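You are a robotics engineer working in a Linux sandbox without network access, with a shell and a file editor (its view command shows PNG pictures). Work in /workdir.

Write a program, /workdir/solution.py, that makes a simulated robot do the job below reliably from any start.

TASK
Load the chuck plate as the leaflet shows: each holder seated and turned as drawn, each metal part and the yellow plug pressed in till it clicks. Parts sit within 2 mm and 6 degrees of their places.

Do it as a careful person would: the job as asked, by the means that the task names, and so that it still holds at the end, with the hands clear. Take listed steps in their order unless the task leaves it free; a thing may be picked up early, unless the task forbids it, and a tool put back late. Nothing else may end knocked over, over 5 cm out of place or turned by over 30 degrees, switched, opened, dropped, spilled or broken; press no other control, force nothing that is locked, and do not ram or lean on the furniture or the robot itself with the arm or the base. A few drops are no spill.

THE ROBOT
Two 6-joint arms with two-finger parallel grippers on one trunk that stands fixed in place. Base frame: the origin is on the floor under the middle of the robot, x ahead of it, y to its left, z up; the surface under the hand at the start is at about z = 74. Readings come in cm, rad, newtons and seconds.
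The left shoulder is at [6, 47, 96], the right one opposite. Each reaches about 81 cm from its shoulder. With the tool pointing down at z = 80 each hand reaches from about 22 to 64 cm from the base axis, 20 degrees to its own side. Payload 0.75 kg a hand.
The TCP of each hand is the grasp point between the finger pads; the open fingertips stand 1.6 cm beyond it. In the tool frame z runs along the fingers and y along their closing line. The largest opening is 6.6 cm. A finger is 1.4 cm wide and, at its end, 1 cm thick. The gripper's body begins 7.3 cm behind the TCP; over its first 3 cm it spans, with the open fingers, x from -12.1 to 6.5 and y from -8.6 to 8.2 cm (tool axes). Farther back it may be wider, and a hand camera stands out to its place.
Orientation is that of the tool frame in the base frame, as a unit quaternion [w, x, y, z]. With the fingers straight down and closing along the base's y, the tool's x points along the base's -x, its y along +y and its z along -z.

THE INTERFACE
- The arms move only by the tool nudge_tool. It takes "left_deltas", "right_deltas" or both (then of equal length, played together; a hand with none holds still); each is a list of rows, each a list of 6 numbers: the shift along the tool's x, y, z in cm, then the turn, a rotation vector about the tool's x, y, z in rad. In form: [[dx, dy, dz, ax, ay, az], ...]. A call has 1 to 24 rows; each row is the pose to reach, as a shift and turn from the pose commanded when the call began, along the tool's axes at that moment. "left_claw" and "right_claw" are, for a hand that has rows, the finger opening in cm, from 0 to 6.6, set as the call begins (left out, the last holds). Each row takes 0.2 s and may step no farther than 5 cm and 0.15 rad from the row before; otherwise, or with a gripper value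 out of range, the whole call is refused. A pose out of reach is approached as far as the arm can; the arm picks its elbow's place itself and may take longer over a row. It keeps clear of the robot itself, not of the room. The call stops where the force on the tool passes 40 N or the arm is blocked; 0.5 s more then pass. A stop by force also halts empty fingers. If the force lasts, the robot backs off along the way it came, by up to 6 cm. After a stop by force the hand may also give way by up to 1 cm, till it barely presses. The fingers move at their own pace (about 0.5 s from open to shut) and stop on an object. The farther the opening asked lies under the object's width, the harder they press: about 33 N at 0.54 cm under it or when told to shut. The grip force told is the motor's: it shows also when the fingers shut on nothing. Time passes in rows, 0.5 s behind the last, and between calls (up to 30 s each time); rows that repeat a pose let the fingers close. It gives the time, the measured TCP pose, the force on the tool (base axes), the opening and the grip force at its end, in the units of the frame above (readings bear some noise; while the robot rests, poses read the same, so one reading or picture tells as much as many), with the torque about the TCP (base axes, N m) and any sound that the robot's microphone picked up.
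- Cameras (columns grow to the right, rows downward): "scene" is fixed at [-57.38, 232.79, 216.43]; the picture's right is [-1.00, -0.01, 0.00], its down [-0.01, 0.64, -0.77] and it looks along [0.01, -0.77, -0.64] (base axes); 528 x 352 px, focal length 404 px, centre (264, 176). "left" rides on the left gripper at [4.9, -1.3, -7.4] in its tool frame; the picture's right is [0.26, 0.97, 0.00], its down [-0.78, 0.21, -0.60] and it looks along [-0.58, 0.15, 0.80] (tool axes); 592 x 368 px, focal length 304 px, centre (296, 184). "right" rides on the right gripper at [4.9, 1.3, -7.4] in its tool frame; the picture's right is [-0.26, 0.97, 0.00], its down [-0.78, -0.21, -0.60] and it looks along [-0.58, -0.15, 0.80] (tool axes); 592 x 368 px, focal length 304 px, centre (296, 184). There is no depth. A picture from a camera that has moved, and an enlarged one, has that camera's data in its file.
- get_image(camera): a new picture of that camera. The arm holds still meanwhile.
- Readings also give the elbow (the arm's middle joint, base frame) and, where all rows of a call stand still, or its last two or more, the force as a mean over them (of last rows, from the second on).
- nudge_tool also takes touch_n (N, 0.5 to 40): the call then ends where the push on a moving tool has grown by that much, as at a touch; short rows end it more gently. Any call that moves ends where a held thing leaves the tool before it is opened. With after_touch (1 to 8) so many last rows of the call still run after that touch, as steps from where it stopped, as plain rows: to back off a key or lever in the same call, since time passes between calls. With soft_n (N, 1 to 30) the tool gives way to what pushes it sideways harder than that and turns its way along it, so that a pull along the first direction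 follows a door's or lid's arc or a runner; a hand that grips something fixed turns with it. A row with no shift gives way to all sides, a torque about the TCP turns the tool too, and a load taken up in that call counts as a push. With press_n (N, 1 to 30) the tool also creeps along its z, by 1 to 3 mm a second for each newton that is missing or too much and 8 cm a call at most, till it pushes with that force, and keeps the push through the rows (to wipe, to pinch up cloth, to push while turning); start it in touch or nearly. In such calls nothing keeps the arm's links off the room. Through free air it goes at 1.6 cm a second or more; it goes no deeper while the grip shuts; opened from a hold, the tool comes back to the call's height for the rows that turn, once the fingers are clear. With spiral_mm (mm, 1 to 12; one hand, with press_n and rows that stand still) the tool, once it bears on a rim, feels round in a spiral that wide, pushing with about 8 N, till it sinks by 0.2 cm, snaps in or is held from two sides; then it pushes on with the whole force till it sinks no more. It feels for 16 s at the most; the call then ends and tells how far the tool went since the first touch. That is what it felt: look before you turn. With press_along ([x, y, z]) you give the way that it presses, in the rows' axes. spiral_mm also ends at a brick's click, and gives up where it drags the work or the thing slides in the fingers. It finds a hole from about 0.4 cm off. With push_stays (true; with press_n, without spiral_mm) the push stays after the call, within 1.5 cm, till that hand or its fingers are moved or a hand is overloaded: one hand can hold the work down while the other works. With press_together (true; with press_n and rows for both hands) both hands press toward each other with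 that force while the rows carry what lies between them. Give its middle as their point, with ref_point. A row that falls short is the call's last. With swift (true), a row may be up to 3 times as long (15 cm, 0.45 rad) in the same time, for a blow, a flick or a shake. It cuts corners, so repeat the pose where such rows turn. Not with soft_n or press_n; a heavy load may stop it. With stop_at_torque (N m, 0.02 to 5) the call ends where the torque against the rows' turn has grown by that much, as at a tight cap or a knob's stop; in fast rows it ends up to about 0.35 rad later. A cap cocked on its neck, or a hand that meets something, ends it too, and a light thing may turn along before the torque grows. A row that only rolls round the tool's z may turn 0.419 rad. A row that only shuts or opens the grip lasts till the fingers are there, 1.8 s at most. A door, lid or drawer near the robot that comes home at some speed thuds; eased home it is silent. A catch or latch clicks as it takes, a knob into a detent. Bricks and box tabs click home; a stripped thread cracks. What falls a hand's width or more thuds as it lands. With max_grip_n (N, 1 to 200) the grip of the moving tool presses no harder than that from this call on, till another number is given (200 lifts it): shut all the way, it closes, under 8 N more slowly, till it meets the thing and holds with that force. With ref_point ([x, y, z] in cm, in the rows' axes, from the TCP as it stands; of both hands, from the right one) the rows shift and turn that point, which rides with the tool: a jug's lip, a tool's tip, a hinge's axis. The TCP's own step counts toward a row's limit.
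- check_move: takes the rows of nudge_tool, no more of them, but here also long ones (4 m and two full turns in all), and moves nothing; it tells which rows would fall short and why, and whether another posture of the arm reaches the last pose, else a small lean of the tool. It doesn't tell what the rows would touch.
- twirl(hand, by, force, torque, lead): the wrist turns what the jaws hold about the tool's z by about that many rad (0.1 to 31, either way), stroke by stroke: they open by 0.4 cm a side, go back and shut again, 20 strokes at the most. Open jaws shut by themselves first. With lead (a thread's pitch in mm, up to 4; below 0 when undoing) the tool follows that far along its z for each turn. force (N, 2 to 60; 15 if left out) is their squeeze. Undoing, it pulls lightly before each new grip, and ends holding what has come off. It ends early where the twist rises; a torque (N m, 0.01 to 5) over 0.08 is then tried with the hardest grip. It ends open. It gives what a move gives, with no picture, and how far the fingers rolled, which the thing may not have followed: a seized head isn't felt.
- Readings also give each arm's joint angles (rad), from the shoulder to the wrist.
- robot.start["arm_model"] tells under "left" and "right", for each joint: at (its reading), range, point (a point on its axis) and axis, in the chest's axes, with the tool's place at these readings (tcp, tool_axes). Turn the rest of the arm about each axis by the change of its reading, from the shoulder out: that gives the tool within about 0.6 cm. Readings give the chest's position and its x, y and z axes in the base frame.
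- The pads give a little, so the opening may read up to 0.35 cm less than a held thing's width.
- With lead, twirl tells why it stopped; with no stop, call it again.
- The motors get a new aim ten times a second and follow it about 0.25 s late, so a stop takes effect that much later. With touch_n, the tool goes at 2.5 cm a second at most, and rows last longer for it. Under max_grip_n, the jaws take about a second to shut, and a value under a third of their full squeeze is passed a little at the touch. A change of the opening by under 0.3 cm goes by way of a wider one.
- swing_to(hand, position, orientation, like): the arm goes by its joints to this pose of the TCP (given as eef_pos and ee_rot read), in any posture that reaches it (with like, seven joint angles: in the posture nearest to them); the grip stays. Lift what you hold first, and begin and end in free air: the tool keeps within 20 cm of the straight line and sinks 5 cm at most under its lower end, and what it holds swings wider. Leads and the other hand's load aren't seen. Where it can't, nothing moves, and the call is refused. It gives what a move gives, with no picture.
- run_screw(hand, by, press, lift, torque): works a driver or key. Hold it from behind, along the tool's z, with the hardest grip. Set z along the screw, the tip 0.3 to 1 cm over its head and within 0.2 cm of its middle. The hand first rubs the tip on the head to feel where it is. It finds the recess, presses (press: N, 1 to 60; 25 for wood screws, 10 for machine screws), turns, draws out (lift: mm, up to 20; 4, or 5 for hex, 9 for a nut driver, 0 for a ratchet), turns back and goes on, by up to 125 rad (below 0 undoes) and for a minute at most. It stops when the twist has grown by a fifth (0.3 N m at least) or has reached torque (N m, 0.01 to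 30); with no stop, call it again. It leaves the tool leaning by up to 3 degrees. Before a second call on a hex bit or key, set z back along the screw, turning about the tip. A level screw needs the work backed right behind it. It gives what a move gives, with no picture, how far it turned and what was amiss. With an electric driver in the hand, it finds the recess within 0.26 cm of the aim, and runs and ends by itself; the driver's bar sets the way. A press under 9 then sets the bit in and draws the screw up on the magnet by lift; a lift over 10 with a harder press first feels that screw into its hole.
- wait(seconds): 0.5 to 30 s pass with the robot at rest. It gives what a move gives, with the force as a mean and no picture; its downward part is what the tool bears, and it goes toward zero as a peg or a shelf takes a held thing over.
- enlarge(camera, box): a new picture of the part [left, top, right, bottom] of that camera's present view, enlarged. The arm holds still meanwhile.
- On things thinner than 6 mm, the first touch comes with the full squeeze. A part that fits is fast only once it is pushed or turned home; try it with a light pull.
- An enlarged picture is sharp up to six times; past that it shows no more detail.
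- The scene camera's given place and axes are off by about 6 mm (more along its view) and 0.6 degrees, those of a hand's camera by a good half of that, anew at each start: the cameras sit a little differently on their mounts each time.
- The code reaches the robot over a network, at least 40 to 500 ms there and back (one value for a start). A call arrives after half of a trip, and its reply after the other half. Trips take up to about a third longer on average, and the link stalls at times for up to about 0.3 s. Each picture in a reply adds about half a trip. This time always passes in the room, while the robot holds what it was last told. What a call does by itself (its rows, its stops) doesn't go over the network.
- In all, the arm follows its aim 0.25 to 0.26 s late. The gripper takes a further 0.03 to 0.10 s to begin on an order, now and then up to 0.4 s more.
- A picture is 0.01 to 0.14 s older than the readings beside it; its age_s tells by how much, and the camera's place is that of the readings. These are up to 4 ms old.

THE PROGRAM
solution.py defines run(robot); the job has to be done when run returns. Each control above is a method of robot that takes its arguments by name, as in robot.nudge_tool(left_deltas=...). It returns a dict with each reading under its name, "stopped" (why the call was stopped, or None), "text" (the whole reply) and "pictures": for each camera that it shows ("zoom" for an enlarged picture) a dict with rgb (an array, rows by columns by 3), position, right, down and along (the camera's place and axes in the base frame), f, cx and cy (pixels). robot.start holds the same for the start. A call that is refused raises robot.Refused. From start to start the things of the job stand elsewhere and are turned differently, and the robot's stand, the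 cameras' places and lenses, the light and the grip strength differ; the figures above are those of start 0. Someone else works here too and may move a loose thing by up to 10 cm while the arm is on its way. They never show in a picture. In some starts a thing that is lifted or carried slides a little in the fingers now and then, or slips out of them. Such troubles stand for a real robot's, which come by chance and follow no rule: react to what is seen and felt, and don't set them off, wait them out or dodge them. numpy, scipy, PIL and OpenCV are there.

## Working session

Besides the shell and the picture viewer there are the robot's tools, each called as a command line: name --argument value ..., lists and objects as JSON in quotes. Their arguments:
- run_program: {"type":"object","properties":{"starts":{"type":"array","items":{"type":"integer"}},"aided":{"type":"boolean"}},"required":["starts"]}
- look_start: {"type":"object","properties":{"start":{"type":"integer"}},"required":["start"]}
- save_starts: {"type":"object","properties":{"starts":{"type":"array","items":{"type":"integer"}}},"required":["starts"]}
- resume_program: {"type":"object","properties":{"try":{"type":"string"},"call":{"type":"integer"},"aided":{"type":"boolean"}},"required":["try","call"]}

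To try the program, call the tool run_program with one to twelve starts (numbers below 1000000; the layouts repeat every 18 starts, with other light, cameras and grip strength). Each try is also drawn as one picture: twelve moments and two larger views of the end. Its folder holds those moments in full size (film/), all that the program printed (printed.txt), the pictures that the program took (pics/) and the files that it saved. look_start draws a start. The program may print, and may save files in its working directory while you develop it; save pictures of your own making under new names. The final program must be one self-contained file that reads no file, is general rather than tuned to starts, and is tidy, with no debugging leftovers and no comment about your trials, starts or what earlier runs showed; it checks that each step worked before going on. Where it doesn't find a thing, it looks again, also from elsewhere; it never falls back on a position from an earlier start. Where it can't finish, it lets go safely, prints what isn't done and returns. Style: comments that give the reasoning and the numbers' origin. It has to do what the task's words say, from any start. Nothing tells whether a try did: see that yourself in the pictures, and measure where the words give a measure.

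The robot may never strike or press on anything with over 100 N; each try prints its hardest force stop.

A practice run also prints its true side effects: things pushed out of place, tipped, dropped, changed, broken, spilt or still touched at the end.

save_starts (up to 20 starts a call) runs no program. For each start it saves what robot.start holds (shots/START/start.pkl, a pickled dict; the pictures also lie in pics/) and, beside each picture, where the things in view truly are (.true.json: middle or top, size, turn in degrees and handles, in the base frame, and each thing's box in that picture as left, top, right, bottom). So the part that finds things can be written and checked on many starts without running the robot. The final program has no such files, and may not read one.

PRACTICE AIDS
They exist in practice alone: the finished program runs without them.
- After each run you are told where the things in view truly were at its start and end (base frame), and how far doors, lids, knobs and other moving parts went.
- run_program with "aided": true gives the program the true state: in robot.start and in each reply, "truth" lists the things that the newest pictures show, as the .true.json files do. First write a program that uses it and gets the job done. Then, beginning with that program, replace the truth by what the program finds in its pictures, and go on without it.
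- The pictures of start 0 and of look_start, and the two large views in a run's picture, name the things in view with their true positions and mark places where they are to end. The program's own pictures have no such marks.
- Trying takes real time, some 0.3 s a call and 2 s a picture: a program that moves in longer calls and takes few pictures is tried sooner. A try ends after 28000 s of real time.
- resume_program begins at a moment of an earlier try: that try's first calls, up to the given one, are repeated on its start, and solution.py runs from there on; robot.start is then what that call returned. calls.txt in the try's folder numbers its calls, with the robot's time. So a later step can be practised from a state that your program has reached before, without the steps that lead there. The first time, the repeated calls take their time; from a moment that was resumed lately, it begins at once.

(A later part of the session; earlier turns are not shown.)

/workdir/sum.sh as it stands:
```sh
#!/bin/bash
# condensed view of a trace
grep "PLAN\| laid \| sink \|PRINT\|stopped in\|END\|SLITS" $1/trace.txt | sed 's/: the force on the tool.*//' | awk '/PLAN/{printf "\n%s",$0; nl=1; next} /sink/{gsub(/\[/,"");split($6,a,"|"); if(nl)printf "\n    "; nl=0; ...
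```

View /workdir/runs/037_start98/film.png

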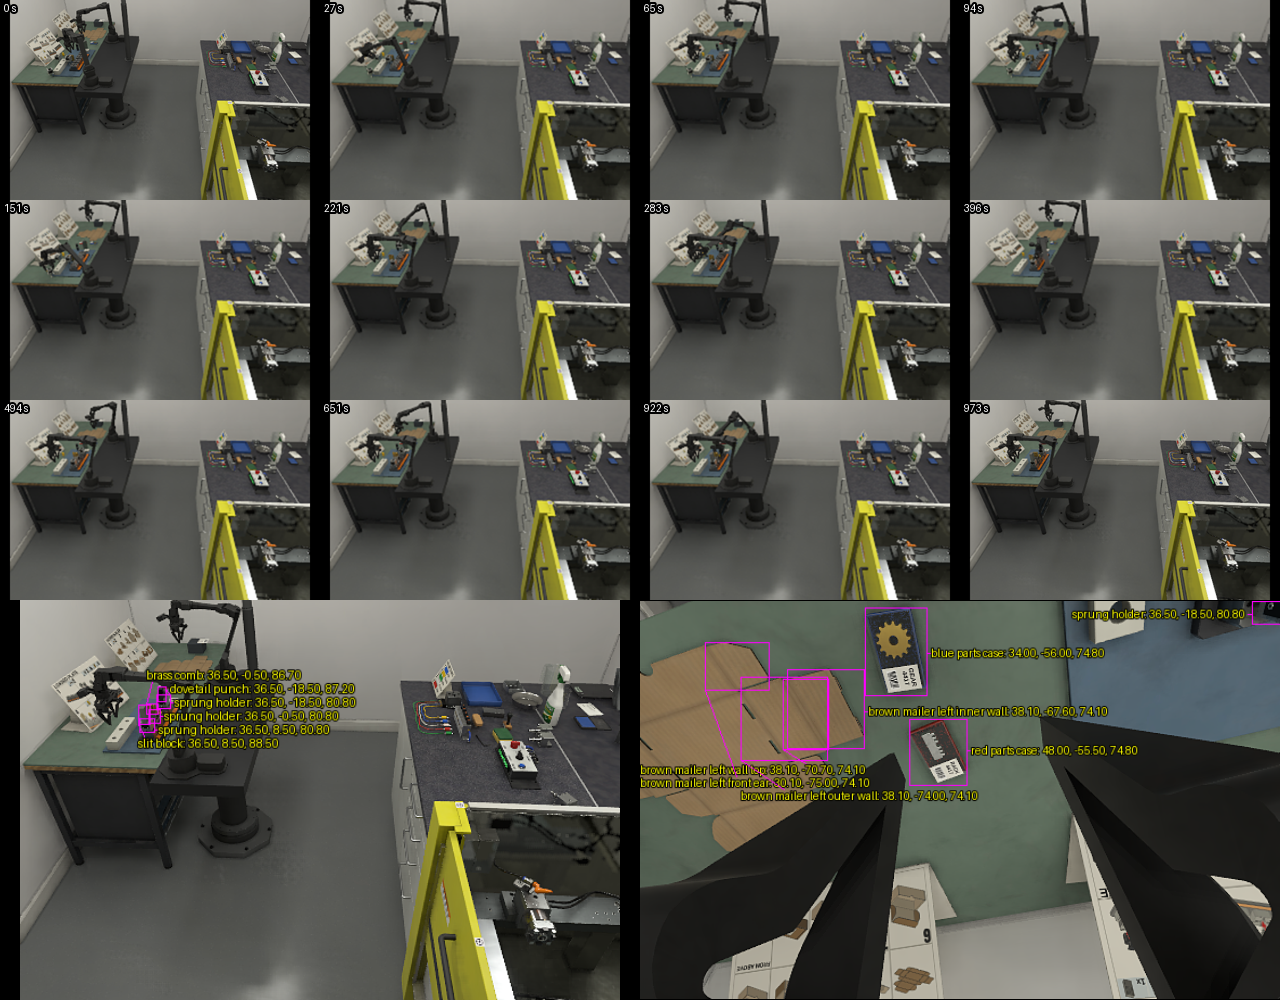

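View /workdir/tmp/s.png

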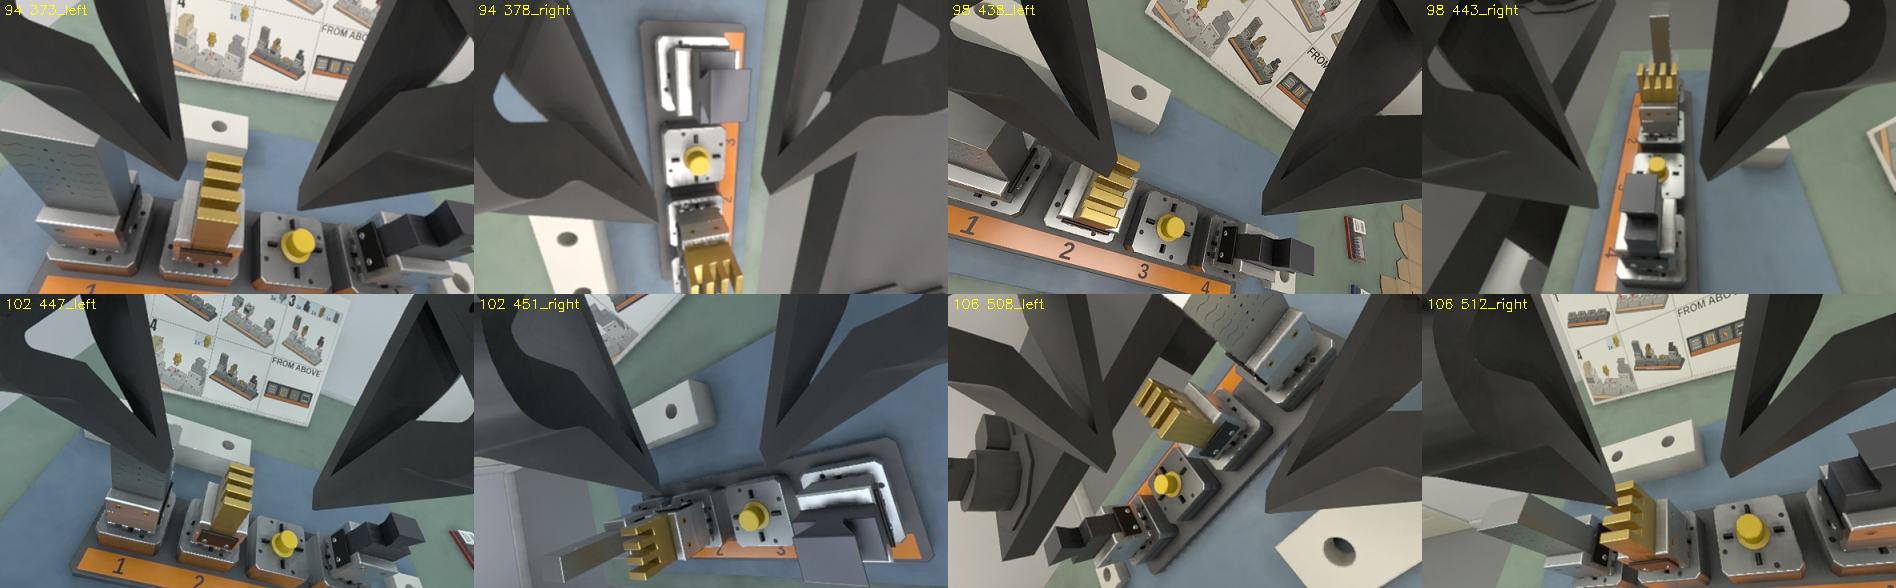

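run_program --starts '[95,107,90,97,101,104,103]'

```text
start 95: the program ran to its end; ended at 1007 s after 408 calls; force stops 0; side effects: none; picture: runs/038_start95/film.png
truly, at the start (base frame, cm): sprung holder middle [47.3, 26.4, 79.0], turned 125.0 degrees; sprung holder middle [44.9, 5.0, 77.9], turned -55.0 degrees; sprung holder middle [59.7, 12.7, 79.0], turned -63.0 degrees; slit block middle [36.6, -44.3, 75.3], turned 0.0 degrees; brass comb middle [54.4, -6.1, 78.3], turned 108.0 degrees; dovetail punch middle [47.8, -33.0, 78.8], turned -53.0 degrees; blanking plug middle [54.9, -14.7, 77.0], turned 136.0 degrees; chuck plate middle [35.7, -5.0, 77.9], turned -90.0 degrees; chuck kit board middle [42.0, -7.0, 76.9], turned -90.0 degrees
truly, at the end (base frame, cm): sprung holder middle [36.5, 8.5, 80.8], turned -180.0 degrees; sprung holder middle [36.5, -18.5, 80.8], turned 180.0 degrees; sprung holder middle [36.5, -0.5, 80.8], turned -90.0 degrees; slit block middle [36.5, 8.5, 88.5], turned -180.0 degrees; brass comb middle [36.5, -0.5, 86.7], turned 90.0 degrees; dovetail punch middle [36.5, -18.5, 87.2], turned 0.0 degrees; blanking plug middle [36.5, -9.5, 80.4], turned -102.0 degrees; blue parts case middle [34.0, -56.0, 74.8], turned -8.0 degrees; red parts case middle [48.0, -55.5, 74.8], turned 7.0 degrees; brown mailer left inner wall middle [38.1, -67.6, 74.1], turned to 0.0 degrees (shut 90.0, open 0.0); brown mailer left wall top middle [38.1, -70.8, 74.1], turned to 0.0 degrees (shut 90.0, open 0.0); brown mailer left outer wall middle [38.1, -74.0, 74.1], turned to -0.0 degrees (shut 90.0, open 0.0); brown mailer left front ear middle [30.1, -75.0, 74.1], turned to -0.0 degrees (shut 90.0, open 0.0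)
truly, parts that move: brown mailer left inner wall turns from 90 (shut) to 0 (open) degrees: 0 at the start, 0 to 0 on the way, 0 at the end; brown mailer left outer wall turns from 90 (shut) to 0 (open) degrees: -0 at the start, -0 to -0 on the way, -0 at the end; brown mailer left front ear turns from 90 (shut) to 0 (open) degrees: -0 at the start, -0 to -0 on the way, -0 at the end; brown mailer left wall top turns from 90 (shut) to 0 (open) degrees: 0 at the start, 0 to 0 on the way, 0 at the end; brown mailer left back ear turns from 90 (shut) to 0 (open) degrees: 0 at the start, 0 to 0 on the way, 0 at the end; brown mailer front wall turns from 90 (shut) to 0 (open) degrees: -0 at the start, -0 to -0 on the way, -0 at the end; brown mailer back wall turns from 90 (shut) to 0 (open) degrees: -0 at the start, -0 to -0 on the way, -0 at the end
the holder slipped out of the fingers
the slit block has slid in the fingers
the slit block has slid in the fingers
the dovetail punch slipped out of the fingers
the dovetail punch has not reached its place
the plug is not where it was
The chuck plate is loaded.

start 107: the program ran to its end; ended at 910 s after 357 calls; force stops 0; side effects: none; picture: runs/038_start107/film.png
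truly, at the start (base frame, cm): sprung holder middle [51.0, 26.9, 79.0], turned 118.0 degrees; sprung holder middle [45.7, 1.2, 77.8], turned -15.0 degrees; sprung holder middle [59.1, 17.2, 79.0], turned -75.0 degrees; slit block middle [56.7, -31.9, 80.1], turned -87.0 degrees; brass comb middle [45.6, -13.4, 78.3], turned -123.0 degrees; dovetail punch middle [28.5, -36.0, 78.8], turned -106.0 degrees; blanking plug middle [56.7, -16.5, 77.0], turned 22.0 degrees; chuck plate middle [35.7, -5.0, 77.9], turned -90.0 degrees; chuck kit board middle [42.0, -7.0, 76.9], turned -90.0 degrees; chuck plate leaflet middle [75.6, -2.8, 87.3], turned -87.0 degrees
truly, at the end (base frame, cm): sprung holder middle [36.5, 8.5, 80.8], turned -180.0 degrees; sprung holder middle [36.5, -18.5, 80.8], turned -180.0 degrees; sprung holder middle [36.5, -0.5, 80.8], turned -90.0 degrees; slit block middle [36.5, 8.5, 88.5], turned 0.0 degrees; brass comb middle [36.5, -0.5, 86.7], turned 90.0 degrees; dovetail punch middle [36.5, -18.5, 87.2], turned 0.0 degrees; blanking plug middle [36.5, -9.5, 80.4], turned -102.0 degrees; blue parts case middle [34.0, -56.0, 74.8], turned -8.0 degrees; red parts case middle [48.0, -55.5, 74.8], turned 7.0 degrees; brown mailer left inner wall middle [38.1, -67.6, 74.1], turned to 0.0 degrees (shut 90.0, open 0.0); brown mailer left wall top middle [38.1, -70.7, 74.1], turned to 0.0 degrees (shut 90.0, open 0.0); brown mailer left outer wall middle [38.1, -74.0, 74.1], turned to -0.0 degrees (shut 90.0, open 0.0); brown mailer left front ear middle [30.1, -75.0, 74.1], turned to -0.0 degrees (shut 90.0, open 0.0)
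truly, parts that move: brown mailer left inner wall turns from 90 (shut) to 0 (open) degrees: 0 at the start, 0 to 0 on the way, 0 at the end; brown mailer left wall top turns from 90 (shut) to 0 (open) degrees: 0 at the start, 0 to 0 on the way, 0 at the end; brown mailer left outer wall turns from 90 (shut) to 0 (open) degrees: -0 at the start, -0 to -0 on the way, -0 at the end; brown mailer left front ear turns from 90 (shut) to 0 (open) degrees: -0 at the start, -0 to -0 on the way, -0 at the end; brown mailer left back ear turns from 90 (shut) to 0 (open) degrees: 0 at the start, 0 to 0 on the way, 0 at the end; brown mailer left lid wing turns from 90 (shut) to 0 (open) degrees: 0 at the start, 0 to 0 on the way, 0 at the end; brown mailer back wall turns from 90 (shut) to 0 (open) degrees: -0 at the start, -0 to -0 on the way, -0 at the end
the holder slipped out of the fingers
the holder has not reached its place
the holder has slid in the fingers
the holder slipped out of the fingers
The chuck plate is loaded.

start 90: the program ran to its end; ended at 990 s after 401 calls; force stops 0; side effects: none; picture: runs/038_start90/film.png
truly, at the start (base frame, cm): sprung holder middle [40.0, 29.3, 77.5], turned 168.0 degrees; sprung holder middle [57.7, 29.9, 79.0], turned -93.0 degrees; sprung holder middle [63.8, 16.4, 76.5], turned -180.0 degrees; slit block middle [51.3, 1.2, 80.1], turned -91.0 degrees; brass comb middle [61.3, -20.7, 77.3], turned -55.0 degrees; dovetail punch middle [41.0, -19.0, 78.8], turned 114.0 degrees; blanking plug middle [46.7, -3.9, 77.0], turned 134.0 degrees; chuck plate middle [35.7, 5.0, 77.9], turned -90.0 degrees; chuck kit board middle [42.0, 3.0, 76.9], turned -90.0 degrees; blue parts case middle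 [34.0, -46.0, 74.8], turned -8.0 degrees; red parts case middle [48.0, -45.5, 74.8], turned 7.0 degrees
truly, at the end (base frame, cm): sprung holder middle [36.5, 9.5, 80.8], turned -90.0 degrees; sprung holder middle [36.5, 18.5, 80.8], turned 180.0 degrees; sprung holder middle [36.5, -8.5, 80.8], turned -180.0 degrees; slit block middle [36.5, 18.5, 88.5], turned 0.0 degrees; brass comb middle [36.5, 9.5, 86.7], turned 90.0 degrees; dovetail punch middle [36.5, -8.5, 87.2], turned 0.0 degrees; blanking plug middle [36.5, 0.5, 80.4], turned 163.0 degrees; blue parts case middle [34.0, -46.0, 74.8], turned -8.0 degrees; brown mailer left inner wall middle [38.1, -57.6, 74.1], turned to 0.0 degrees (shut 90.0, open 0.0); red parts case middle [48.0, -45.5, 74.8], turned 7.0 degrees; brown mailer left wall top middle [38.1, -60.7, 74.1], turned to 0.0 degrees (shut 90.0, open 0.0); brown mailer left front ear middle [30.1, -65.0, 74.1], turned to -0.0 degrees (shut 90.0, open 0.0); brown mailer left outer wall middle [38.1, -64.0, 74.1], turned to -0.0 degrees (shut 90.0, open 0.0); brown mailer left back ear middle [46.1, -64.9, 74.1], turned to 0.0 degrees (shut 90.0, open 0.0); brown mailer front wall middle [30.0, -76.0, 74.1], turned to -0.0 degrees (shut 90.0, open 0.0); brown mailer left lid wing middle [54.3, -65.9, 74.1], turned to 0.0 degrees (shut 90.0, open 0.0)
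truly, parts that move: brown mailer front wall turns from 90 (shut) to 0 (open) degrees: -0 at the start, -0 to -0 on the way, -0 at the end; brown mailer left inner wall turns from 90 (shut) to 0 (open) degrees: 0 at the start, 0 to 0 on the way, 0 at the end; brown mailer left wall top turns from 90 (shut) to 0 (open) degrees: 0 at the start, 0 to 0 on the way, 0 at the end; brown mailer left front ear turns from 90 (shut) to 0 (open) degrees: -0 at the start, -0 to -0 on the way, -0 at the end; brown mailer left outer wall turns from 90 (shut) to 0 (open) degrees: -0 at the start, -0 to -0 on the way, -0 at the end; brown mailer left back ear turns from 90 (shut) to 0 (open) degrees: 0 at the start, 0 to 0 on the way, 0 at the end; brown mailer left lid wing turns from 90 (shut) to 0 (open) degrees: 0 at the start, 0 to 0 on the way, 0 at the end
the holder has slid in the fingers
the holder is not where it was
The chuck plate is loaded.

start 97: the program ran to its end; ended at 1080 s after 372 calls; force stops 0; side effects: none; picture: runs/038_start97/film.png
truly, at the start (base frame, cm): sprung holder middle [49.2, 25.9, 79.0], turned 125.0 degrees; sprung holder middle [60.6, 12.4, 79.0], turned -13.0 degrees; sprung holder middle [59.9, 1.4, 76.8], turned 139.0 degrees; slit block middle [52.6, -19.3, 80.1], turned 32.0 degrees; brass comb middle [43.3, -35.1, 78.3], turned -38.0 degrees; dovetail punch middle [45.3, -3.7, 78.8], turned 162.0 degrees; blanking plug middle [30.2, -36.2, 77.0], turned 143.0 degrees; chuck plate middle [35.7, -5.0, 77.9], turned -90.0 degrees; chuck kit board middle [42.0, -7.0, 76.9], turned -90.0 degrees
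truly, at the end (base frame, cm): sprung holder middle [36.4, 8.5, 80.8], turned -180.0 degrees; sprung holder middle [36.5, -0.5, 80.8], turned -90.0 degrees; sprung holder middle [36.5, -18.5, 80.8], turned 0.0 degrees; slit block middle [36.4, 8.5, 88.5], turned 0.0 degrees; brass comb middle [36.5, -0.5, 86.7], turned -90.0 degrees; dovetail punch middle [36.5, -18.5, 87.2], turned 0.0 degrees; blanking plug middle [36.5, -9.5, 80.4], turned 41.0 degrees; blue parts case middle [34.0, -56.0, 74.8], turned -8.0 degrees; red parts case middle [48.0, -55.5, 74.8], turned 7.0 degrees; brown mailer left inner wall middle [38.1, -67.6, 74.1], turned to 0.0 degrees (shut 90.0, open 0.0); brown mailer left wall top middle [38.1, -70.8, 74.1], turned to 0.0 degrees (shut 90.0, open 0.0); brown mailer left outer wall middle [38.1, -74.0, 74.1], turned to -0.0 degrees (shut 90.0, open 0.0); brown mailer left front ear middle [30.1, -75.0, 74.1], turned to -0.0 degrees (shut 90.0, open 0.0)
truly, parts that move: brown mailer left inner wall turns from 90 (shut) to 0 (open) degrees: 0 at the start, 0 to 0 on the way, 0 at the end; brown mailer left outer wall turns from 90 (shut) to 0 (open) degrees: -0 at the start, -0 to -0 on the way, -0 at the end; brown mailer left wall top turns from 90 (shut) to 0 (open) degrees: 0 at the start, 0 to 0 on the way, 0 at the end; brown mailer left front ear turns from 90 (shut) to 0 (open) degrees: -0 at the start, -0 to -0 on the way, -0 at the end; brown mailer left back ear turns from 90 (shut) to 0 (open) degrees: 0 at the start, 0 to 0 on the way, 0 at the end
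the slit block has slid in the fingers
the dovetail punch slipped out of the fingers
The chuck plate is loaded.

start 101: the program ran to its end; ended at 902 s after 364 calls; force stops 0; side effects: none; picture: runs/038_start101/film.png
truly, at the start (base frame, cm): sprung holder middle [45.5, -5.5, 77.8], turned 170.0 degrees; sprung holder middle [59.0, -6.8, 79.0], turned 122.0 degrees; sprung holder middle [55.0, 25.0, 79.0], turned 165.0 degrees; slit block middle [45.8, -21.7, 80.1], turned -9.0 degrees; brass comb middle [61.9, -28.2, 75.3], turned -147.0 degrees; dovetail punch middle [44.1, -33.1, 78.8], turned 88.0 degrees; chuck plate middle [35.7, -5.0, 77.9], turned -90.0 degrees; chuck kit board middle [42.0, -7.0, 76.9], turned -90.0 degrees
truly, at the end (base frame, cm): sprung holder middle [36.5, -0.6, 80.8], turned -90.0 degrees; sprung holder middle [36.5, -18.5, 80.8], turned 0.0 degrees; sprung holder middle [36.4, 8.4, 80.8], turned -180.0 degrees; slit block middle [36.4, 8.4, 88.5], turned 0.0 degrees; brass comb middle [36.5, -0.6, 86.7], turned -90.0 degrees; dovetail punch middle [36.5, -18.5, 87.2], turned 179.0 degrees; blanking plug middle [36.5, -9.5, 80.4], turned 26.0 degrees; blue parts case middle [34.0, -56.0, 74.8], turned -8.0 degrees; red parts case middle [48.0, -55.5, 74.8], turned 7.0 degrees; brown mailer left inner wall middle [38.1, -67.6, 74.1], turned to 0.0 degrees (shut 90.0, open 0.0); brown mailer left wall top middle [38.1, -70.8, 74.1], turned to 0.0 degrees (shut 90.0, open 0.0); brown mailer left outer wall middle [38.1, -74.0, 74.1], turned to -0.0 degrees (shut 90.0, open 0.0); brown mailer left front ear middle [30.1, -75.0, 74.1], turned to -0.0 degrees (shut 90.0, open 0.0)
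truly, parts that move: brown mailer left inner wall turns from 90 (shut) to 0 (open) degrees: 0 at the start, 0 to 0 on the way, 0 at the end; brown mailer left outer wall turns from 90 (shut) to 0 (open) degrees: -0 at the start, -0 to -0 on the way, -0 at the end; brown mailer left wall top turns from 90 (shut) to 0 (open) degrees: 0 at the start, 0 to 0 on the way, 0 at the end; brown mailer left front ear turns from 90 (shut) to 0 (open) degrees: -0 at the start, -0 to -0 on the way, -0 at the end; brown mailer left back ear turns from 90 (shut) to 0 (open) degrees: 0 at the start, 0 to 0 on the way, 0 at the end; brown mailer left lid wing turns from 90 (shut) to 0 (open) degrees: 0 at the start, 0 to 0 on the way, 0 at the end; brown mailer back wall turns from 90 (shut) to 0 (open) degrees: -0 at the start, -0 to -0 on the way, -0 at the end
things have moved near the holder
the holder has slid in the fingers
The chuck plate is loaded.

start 104: the program ran to its end; ended at 925 s after 380 calls; force stops 0; side effects: none; picture: runs/038_start104/film.png
truly, at the start (base frame, cm): sprung holder middle [57.9, 24.4, 79.0], turned 81.0 degrees; sprung holder middle [63.0, 7.4, 76.8], turned 96.0 degrees; sprung holder middle [51.4, -9.8, 80.0], turned -75.0 degrees; slit block middle [50.3, -32.9, 80.1], turned -97.0 degrees; brass comb middle [62.1, -12.0, 75.3], turned 26.0 degrees; dovetail punch middle [51.3, -25.5, 78.8], turned -152.0 degrees; blanking plug middle [58.1, -28.9, 76.0], turned -74.0 degrees; chuck plate middle [35.7, -5.0, 77.9], turned -90.0 degrees; chuck kit board middle [42.0, -7.0, 76.9], turned -90.0 degrees; blue parts case middle [34.0, -56.0, 74.8], turned -8.0 degrees
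truly, at the end (base frame, cm): sprung holder middle [36.5, 8.5, 80.8], turned 0.0 degrees; sprung holder middle [36.5, -0.5, 80.8], turned 91.0 degrees; sprung holder middle [36.5, -18.5, 80.8], turned 0.0 degrees; slit block middle [36.5, 8.5, 88.5], turned 0.0 degrees; brass comb middle [36.5, -0.5, 86.7], turned 91.0 degrees; dovetail punch middle [36.5, -18.5, 87.2], turned 180.0 degrees; blanking plug middle [36.5, -9.5, 80.4], turned 33.0 degrees; blue parts case middle [34.0, -56.0, 74.8], turned -8.0 degrees; red parts case middle [48.0, -55.5, 74.8], turned 7.0 degrees; brown mailer left inner wall middle [38.1, -67.6, 74.1], turned to 0.0 degrees (shut 90.0, open 0.0); brown mailer left wall top middle [38.1, -70.7, 74.1], turned to 0.0 degrees (shut 90.0, open 0.0); brown mailer left outer wall middle [38.1, -74.0, 74.1], turned to -0.0 degrees (shut 90.0, open 0.0); brown mailer left front ear middle [30.1, -75.0, 74.1], turned to -0.0 degrees (shut 90.0, open 0.0)
truly, parts that move: brown mailer left inner wall turns from 90 (shut) to 0 (open) degrees: 0 at the start, 0 to 0 on the way, 0 at the end; brown mailer left wall top turns from 90 (shut) to 0 (open) degrees: 0 at the start, 0 to 0 on the way, 0 at the end; brown mailer left outer wall turns from 90 (shut) to 0 (open) degrees: -0 at the start, -0 to -0 on the way, -0 at the end; brown mailer left front ear turns from 90 (shut) to 0 (open) degrees: -0 at the start, -0 to -0 on the way, -0 at the end; brown mailer left back ear turns from 90 (shut) to 0 (open) degrees: 0 at the start, 0 to 0 on the way, 0 at the end; brown mailer left lid wing turns from 90 (shut) to 0 (open) degrees: 0 at the start, 0 to 0 on the way, 0 at the end; brown mailer back wall turns from 90 (shut) to 0 (open) degrees: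 -0 at the start, -0 to -0 on the way, -0 at the end
The chuck plate is loaded.

start 103: the program ran to its end; ended at 683 s after 278 calls; force stops 0; side effects: none; picture: runs/038_start103/film.png
truly, at the start (base frame, cm): sprung holder middle [49.5, 20.8, 79.0], turned -47.0 degrees; sprung holder middle [44.6, 2.0, 78.9], turned -180.0 degrees; sprung holder middle [59.4, -9.8, 79.0], turned 73.0 degrees; slit block middle [53.5, -25.7, 80.1], turned -157.0 degrees; brass comb middle [38.0, -31.6, 78.3], turned -103.0 degrees; dovetail punch middle [28.0, -40.5, 78.8], turned -149.0 degrees; blanking plug middle [52.9, -41.3, 77.0], turned 10.0 degrees; chuck plate middle [35.7, -10.0, 77.9], turned -90.0 degrees; chuck kit board middle [42.0, -12.0, 76.9], turned -90.0 degrees
truly, at the end (base frame, cm): sprung holder middle [36.5, 3.5, 80.8], turned 0.0 degrees; sprung holder middle [36.5, -5.5, 80.8], turned -90.0 degrees; sprung holder middle [36.6, -23.5, 80.8], turned -180.0 degrees; slit block middle [36.5, 3.5, 88.5], turned -180.0 degrees; brass comb middle [36.5, -5.5, 86.7], turned -90.0 degrees; dovetail punch middle [36.6, -23.5, 87.2], turned -180.0 degrees; blanking plug middle [36.5, -14.5, 80.4], turned -42.0 degrees; blue parts case middle [34.0, -61.0, 74.8], turned -8.0 degrees; red parts case middle [48.0, -60.5, 74.8], turned 7.0 degrees; brown mailer left inner wall middle [38.1, -72.6, 74.1], turned to 0.0 degrees (shut 90.0, open 0.0)
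truly, parts that move: brown mailer left inner wall turns from 90 (shut) to 0 (open) degrees: 0 at the start, 0 to 0 on the way, 0 at the end; brown mailer left wall top turns from 90 (shut) to 0 (open) degrees: 0 at the start, 0 to 0 on the way, 0 at the end; brown mailer left outer wall turns from 90 (shut) to 0 (open) degrees: -0 at the start, -0 to -0 on the way, -0 at the end; brown mailer left back ear turns from 90 (shut) to 0 (open) degrees: 0 at the start, 0 to 0 on the way, 0 at the end; brown mailer left lid wing turns from 90 (shut) to 0 (open) degrees: 0 at the start, 0 to 0 on the way, 0 at the end; brown mailer front wall turns from 90 (shut) to 0 (open) degrees: -0 at the start, -0 to -0 on the way, -0 at the end; brown mailer lid turns from 90 (shut) to 0 (open) degrees: -0 at the start, -0 to -0 on the way, -0 at the end; brown mailer tuck flap turns from 90 (shut) to 0 (open) degrees: -0 at the start, -0 to -0 on the way, -0 at the end
the holder has slid in the fingers
the slit block has slid in the fingers
the brass comb has slid in the fingers
The chuck plate is loaded.
```

```bash
cd /workdir && for s in 95 107; do echo "== $s"; ./sum.sh runs/038_start$s; done; grep -h "SLITS\|END" runs/038*/trace.txt
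```

```text
== 95

   #37 SLITS [82.6   0.02] calls 0 z 0.0>0.0
#37 PLAN lder 4.1 [l5.0 0>0 b0.74>0.79 e1.56>1.38@1,14]
#47 PLAN lder 5.3 [l5.0 HELD[ 0.1 -0.   4.4] 1>2 b0.74>0.78 e1.47>1.38@1,14]
    0:4.6 0:4.0 0:3.4 0:2.9 0:2.5 0:1.9 0:1.4 0:0.8 0:0.3 0:0.0 0:0.0 4:0.0 8:0.0 
#70 PLAN lder 8.0 [l5.6 30>30 b0.95>0.82 e1.00>1.47@1,4]
   #79   TEXT head pan, tilt: [-0.286, 0.728] stopped in row 12 (left hand): the held thing left the tool; the commanded pose is now the measured one
   #79 PRINT the holder slipped out of the fingers
#91 PLAN lder 7.9 [l5.6 30>30 b0.95>0.82 e1.01>1.47@1,4]
    0:4.5 0:3.8 0:3.3 0:2.7 0:2.3 0:1.6 0:1.1 0:0.4 0:0.1 0:0.1 4:0.0 8:0.0 
#126 PLAN lder 26.6 [r5.0 MK[0.  1.1 3.3] 23>49 b0.94>0.62 e0.95>2.14@1,-4U; r5.0 0>0 b0.77>0.65 e1.46>1.78@1,-14]
#138 PLAN lder 7.6 [r5.0 HELD[-0.   1.7  3.4] 25>48 b0.95>0.55 e0.83>2.20@1,-14]
    0:4.7 0:4.2 0:3.6 0:3.1 0:2.6 0:2.0 0:1.5 0:1.1 0:0.7 0:0.2 0:0.1 4:0.0 8:0.0 
#165 PLAN comb 15.4 [r4.9 DRAG[-0.5  0.   1.9] 21>21 b0.79>0.64 e0.77>1.46@10,-16U; r4.9 11>10 b0.90>0.99 e1.42>1.14@1,4]
#179 PLAN lock 25.3 [r4.9 30>60 b0.46>0.55 e2.45>2.38@6,-23U; r2.5 30>30 b0.73>0.93 e1.54>1.01@1,14]
   #194 PRINT the slit block has slid in the fingers
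#194 PLAN lock 15.6 [r4.9 HELD[0.1 0.  1.5] 60>63 b0.53>0.55 e2.40>2.39@6,-23U; r2.5 30>30 b0.73>0.93 e1.53>1.01@1,14]
    0:0.1 0:0.1 4:0.1 8:0.1 
#207 PLAN comb 6.4 [r4.9 10>10 b0.91>0.99 e1.39>1.14@1,4]
    0:2.4 0:1.8 0:1.3 0:0.8 0:0.1 0:0.1 4:0.1 8:0.0 
#237 PLAN lock 5.7 [r2.5 30>30 b0.73>0.93 e1.53>1.01@1,14]
   #251 PRINT the slit block has slid in the fingers
#251 PLAN lock 5.1 [r2.5 HELD[ 0.1 -0.5  1.4] 31>33 b0.92>0.91 e0.94>1.11@1,14]
    0:2.4 0:1.6 0:1.1 0:0.8 0:0.4 0:0.1 0:0.1 4:0.0 8:-0.0 12:-0.1 
#270 PLAN unch 4.1 [r4.9 0>0 b0.81>0.73 e1.69>1.73@1,-14]
   #281   TEXT head pan, tilt: [-0.286, 0.728] heard: thud stopped in row 9 (right hand): the held thing left the tool; the commanded pose is now the measured one
   #281 PRINT the dovetail punch slipped out of the fingers
   #281 PRINT the dovetail punch has not reached its place
#294 PLAN unch 4.1 [r4.9 0>0 b0.74>0.73 e1.86>1.73@1,-14]
    0:2.5 0:2.0 0:1.5 0:1.0 0:0.5 0:0.1 0:0.1 4:0.1 8:-0.0 
#322 PLAN plug 7.5 [r2.2 0>0 b0.79>0.64 e0.68>1.46@1,-4]
   #326 PRINT the plug is not where it was
#344 PLAN plug 23.0 [r2.2 33>70 b0.79>0.53 e0.76>2.14@12,-26U; r2.2 0>0 b0.60>0.64 e1.65>1.46@1,-4]
    0:0.1 0:0.1 4:0.0 8:-0.0 
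#372 PLAN plug 6.5 [r2.2 0>0 b0.61>0.64 e1.61>1.46@1,-4]
    0:1.9 0:1.4 0:0.8 0:0.3 0:0.0 0:0.0 4:0.0 8:-0.0 12:-0.1 
   #408 PRINT The chuck plate is loaded.
   #408 END cpu 399 MB 398

== 107

   #39 SLITS [ 0.49 77.6 ] calls 0 z -1.0>1.0
#39 PLAN lder 4.2 [l5.0 0>0 b0.80>0.79 e1.37>1.38@1,14]
#49 PLAN lder 5.5 [l5.0 HELD[ 0.  -0.1  5.1] 2>2 b0.79>0.77 e1.29>1.38@1,14]
   #50   TEXT stopped in row 5 (left hand): the held thing left the tool; the commanded pose is now the measured one
   #50 PRINT the holder slipped out of the fingers
   #50 PRINT the holder has not reached its place
#64 PLAN lder 4.2 [l5.0 0>0 b0.80>0.79 e1.39>1.39@1,14]
    0:4.6 0:4.0 0:3.5 0:3.0 0:2.5 0:2.0 0:1.6 0:1.0 0:0.4 0:0.1 0:0.1 4:0.1 8:0.0 
#98 PLAN lder 5.6 [l5.0 30>30 b0.92>0.86 e1.09>1.26@1,4]
   #112 PRINT the holder has slid in the fingers
#112 PLAN lder 5.2 [l5.0 HELD[ 0. -0.  3.] 30>33 b0.84>0.85 e1.19>1.29@1,4]
    0:4.7 0:3.9 0:3.2 0:2.8 0:2.4 0:1.9 0:1.4 0:0.9 0:0.4 0:0.1 0:0.0 4:0.0 8:0.1 
#134 PLAN lder 28.0 [r5.5 MK[-2.   0.4  2.2] 14>15 b0.93>0.66 e0.96>1.89@12,-23L; r5.0 40>50 b0.62>0.58 e2.18>2.17@1,-14]
   #145 PRINT the holder slipped out of the fingers
#159 PLAN lder 29.3 [r5.5 MK[-2.   0.4  2.2] 14>14 b0.94>0.69 e0.91>1.82@12,-20L; r5.0 40>50 b0.63>0.58 e2.14>2.17@1,-14]
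#170 PLAN lder 13.6 [r5.5 HELD[-2.1  0.3  2.3] 14>5 b0.93>0.69 e0.85>1.74@9,-20L; r5.0 40>50 b0.63>0.58 e2.10>2.17@1,-14]
   #182 laid -0.33
#186 PLAN lder 7.2 [r5.0 39>50 b0.59>0.58 e2.23>2.17@1,-14]
    0:4.6 0:4.1 0:3.6 0:3.1 0:2.5 0:2.0 0:1.6 0:1.1 0:0.6 0:0.2 0:0.0 4:0.0 8:0.1 
#223 PLAN comb 7.7 [r2.5 10>10 b0.99>1.01 e1.14>1.03@1,4]
    0:2.4 0:1.7 0:1.0 0:0.5 0:0.1 0:0.1 4:0.1 
#254 PLAN lock 6.0 [r2.5 31>30 b0.76>0.93 e1.74>0.97@1,14]
    0:2.9 0:2.2 0:1.4 0:0.8 0:0.4 0:-0.0 0:0.0 4:-0.0 8:-0.1 
#285 PLAN unch 4.4 [r4.9 11>10 b0.48>0.71 e2.35>1.83@1,-14]
    0:2.6 0:2.2 0:1.7 0:1.2 0:0.9 0:0.5 0:0.1 0:0.0 4:0.0 8:-0.0 
#317 PLAN plug 11.8 [r2.2 9>10 b0.77>0.66 e0.91>1.36@1,-4]
    0:1.8 0:1.1 0:0.5 0:0.1 0:0.1 4:0.1 8:0.1 12:-0.0 
   #357 PRINT The chuck plate is loaded.
   #357 END cpu 364 MB 365

#42 SLITS [0.03 6.04] calls 0 z -1.0>1.0
#364 END cpu 258 MB 371
#33 SLITS [0.02 3.88] calls 0 z -1.0>1.0
#278 END cpu 234 MB 416
#37 SLITS [ 0.68 37.02] calls 0 z -1.0>1.0
#380 END cpu 285 MB 389
#39 SLITS [ 0.49 77.6 ] calls 0 z -1.0>1.0
#357 END cpu 364 MB 365
#38 SLITS [ 0.16 41.79] calls 0 z -1.0>1.0
#401 END cpu 305 MB 359
#37 SLITS [82.6   0.02] calls 0 z 0.0>0.0
#408 END cpu 399 MB 398
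#36 SLITS [ 0.16 43.26] calls 0 z -1.0>1.0
#372 END cpu 377 MB 373
```

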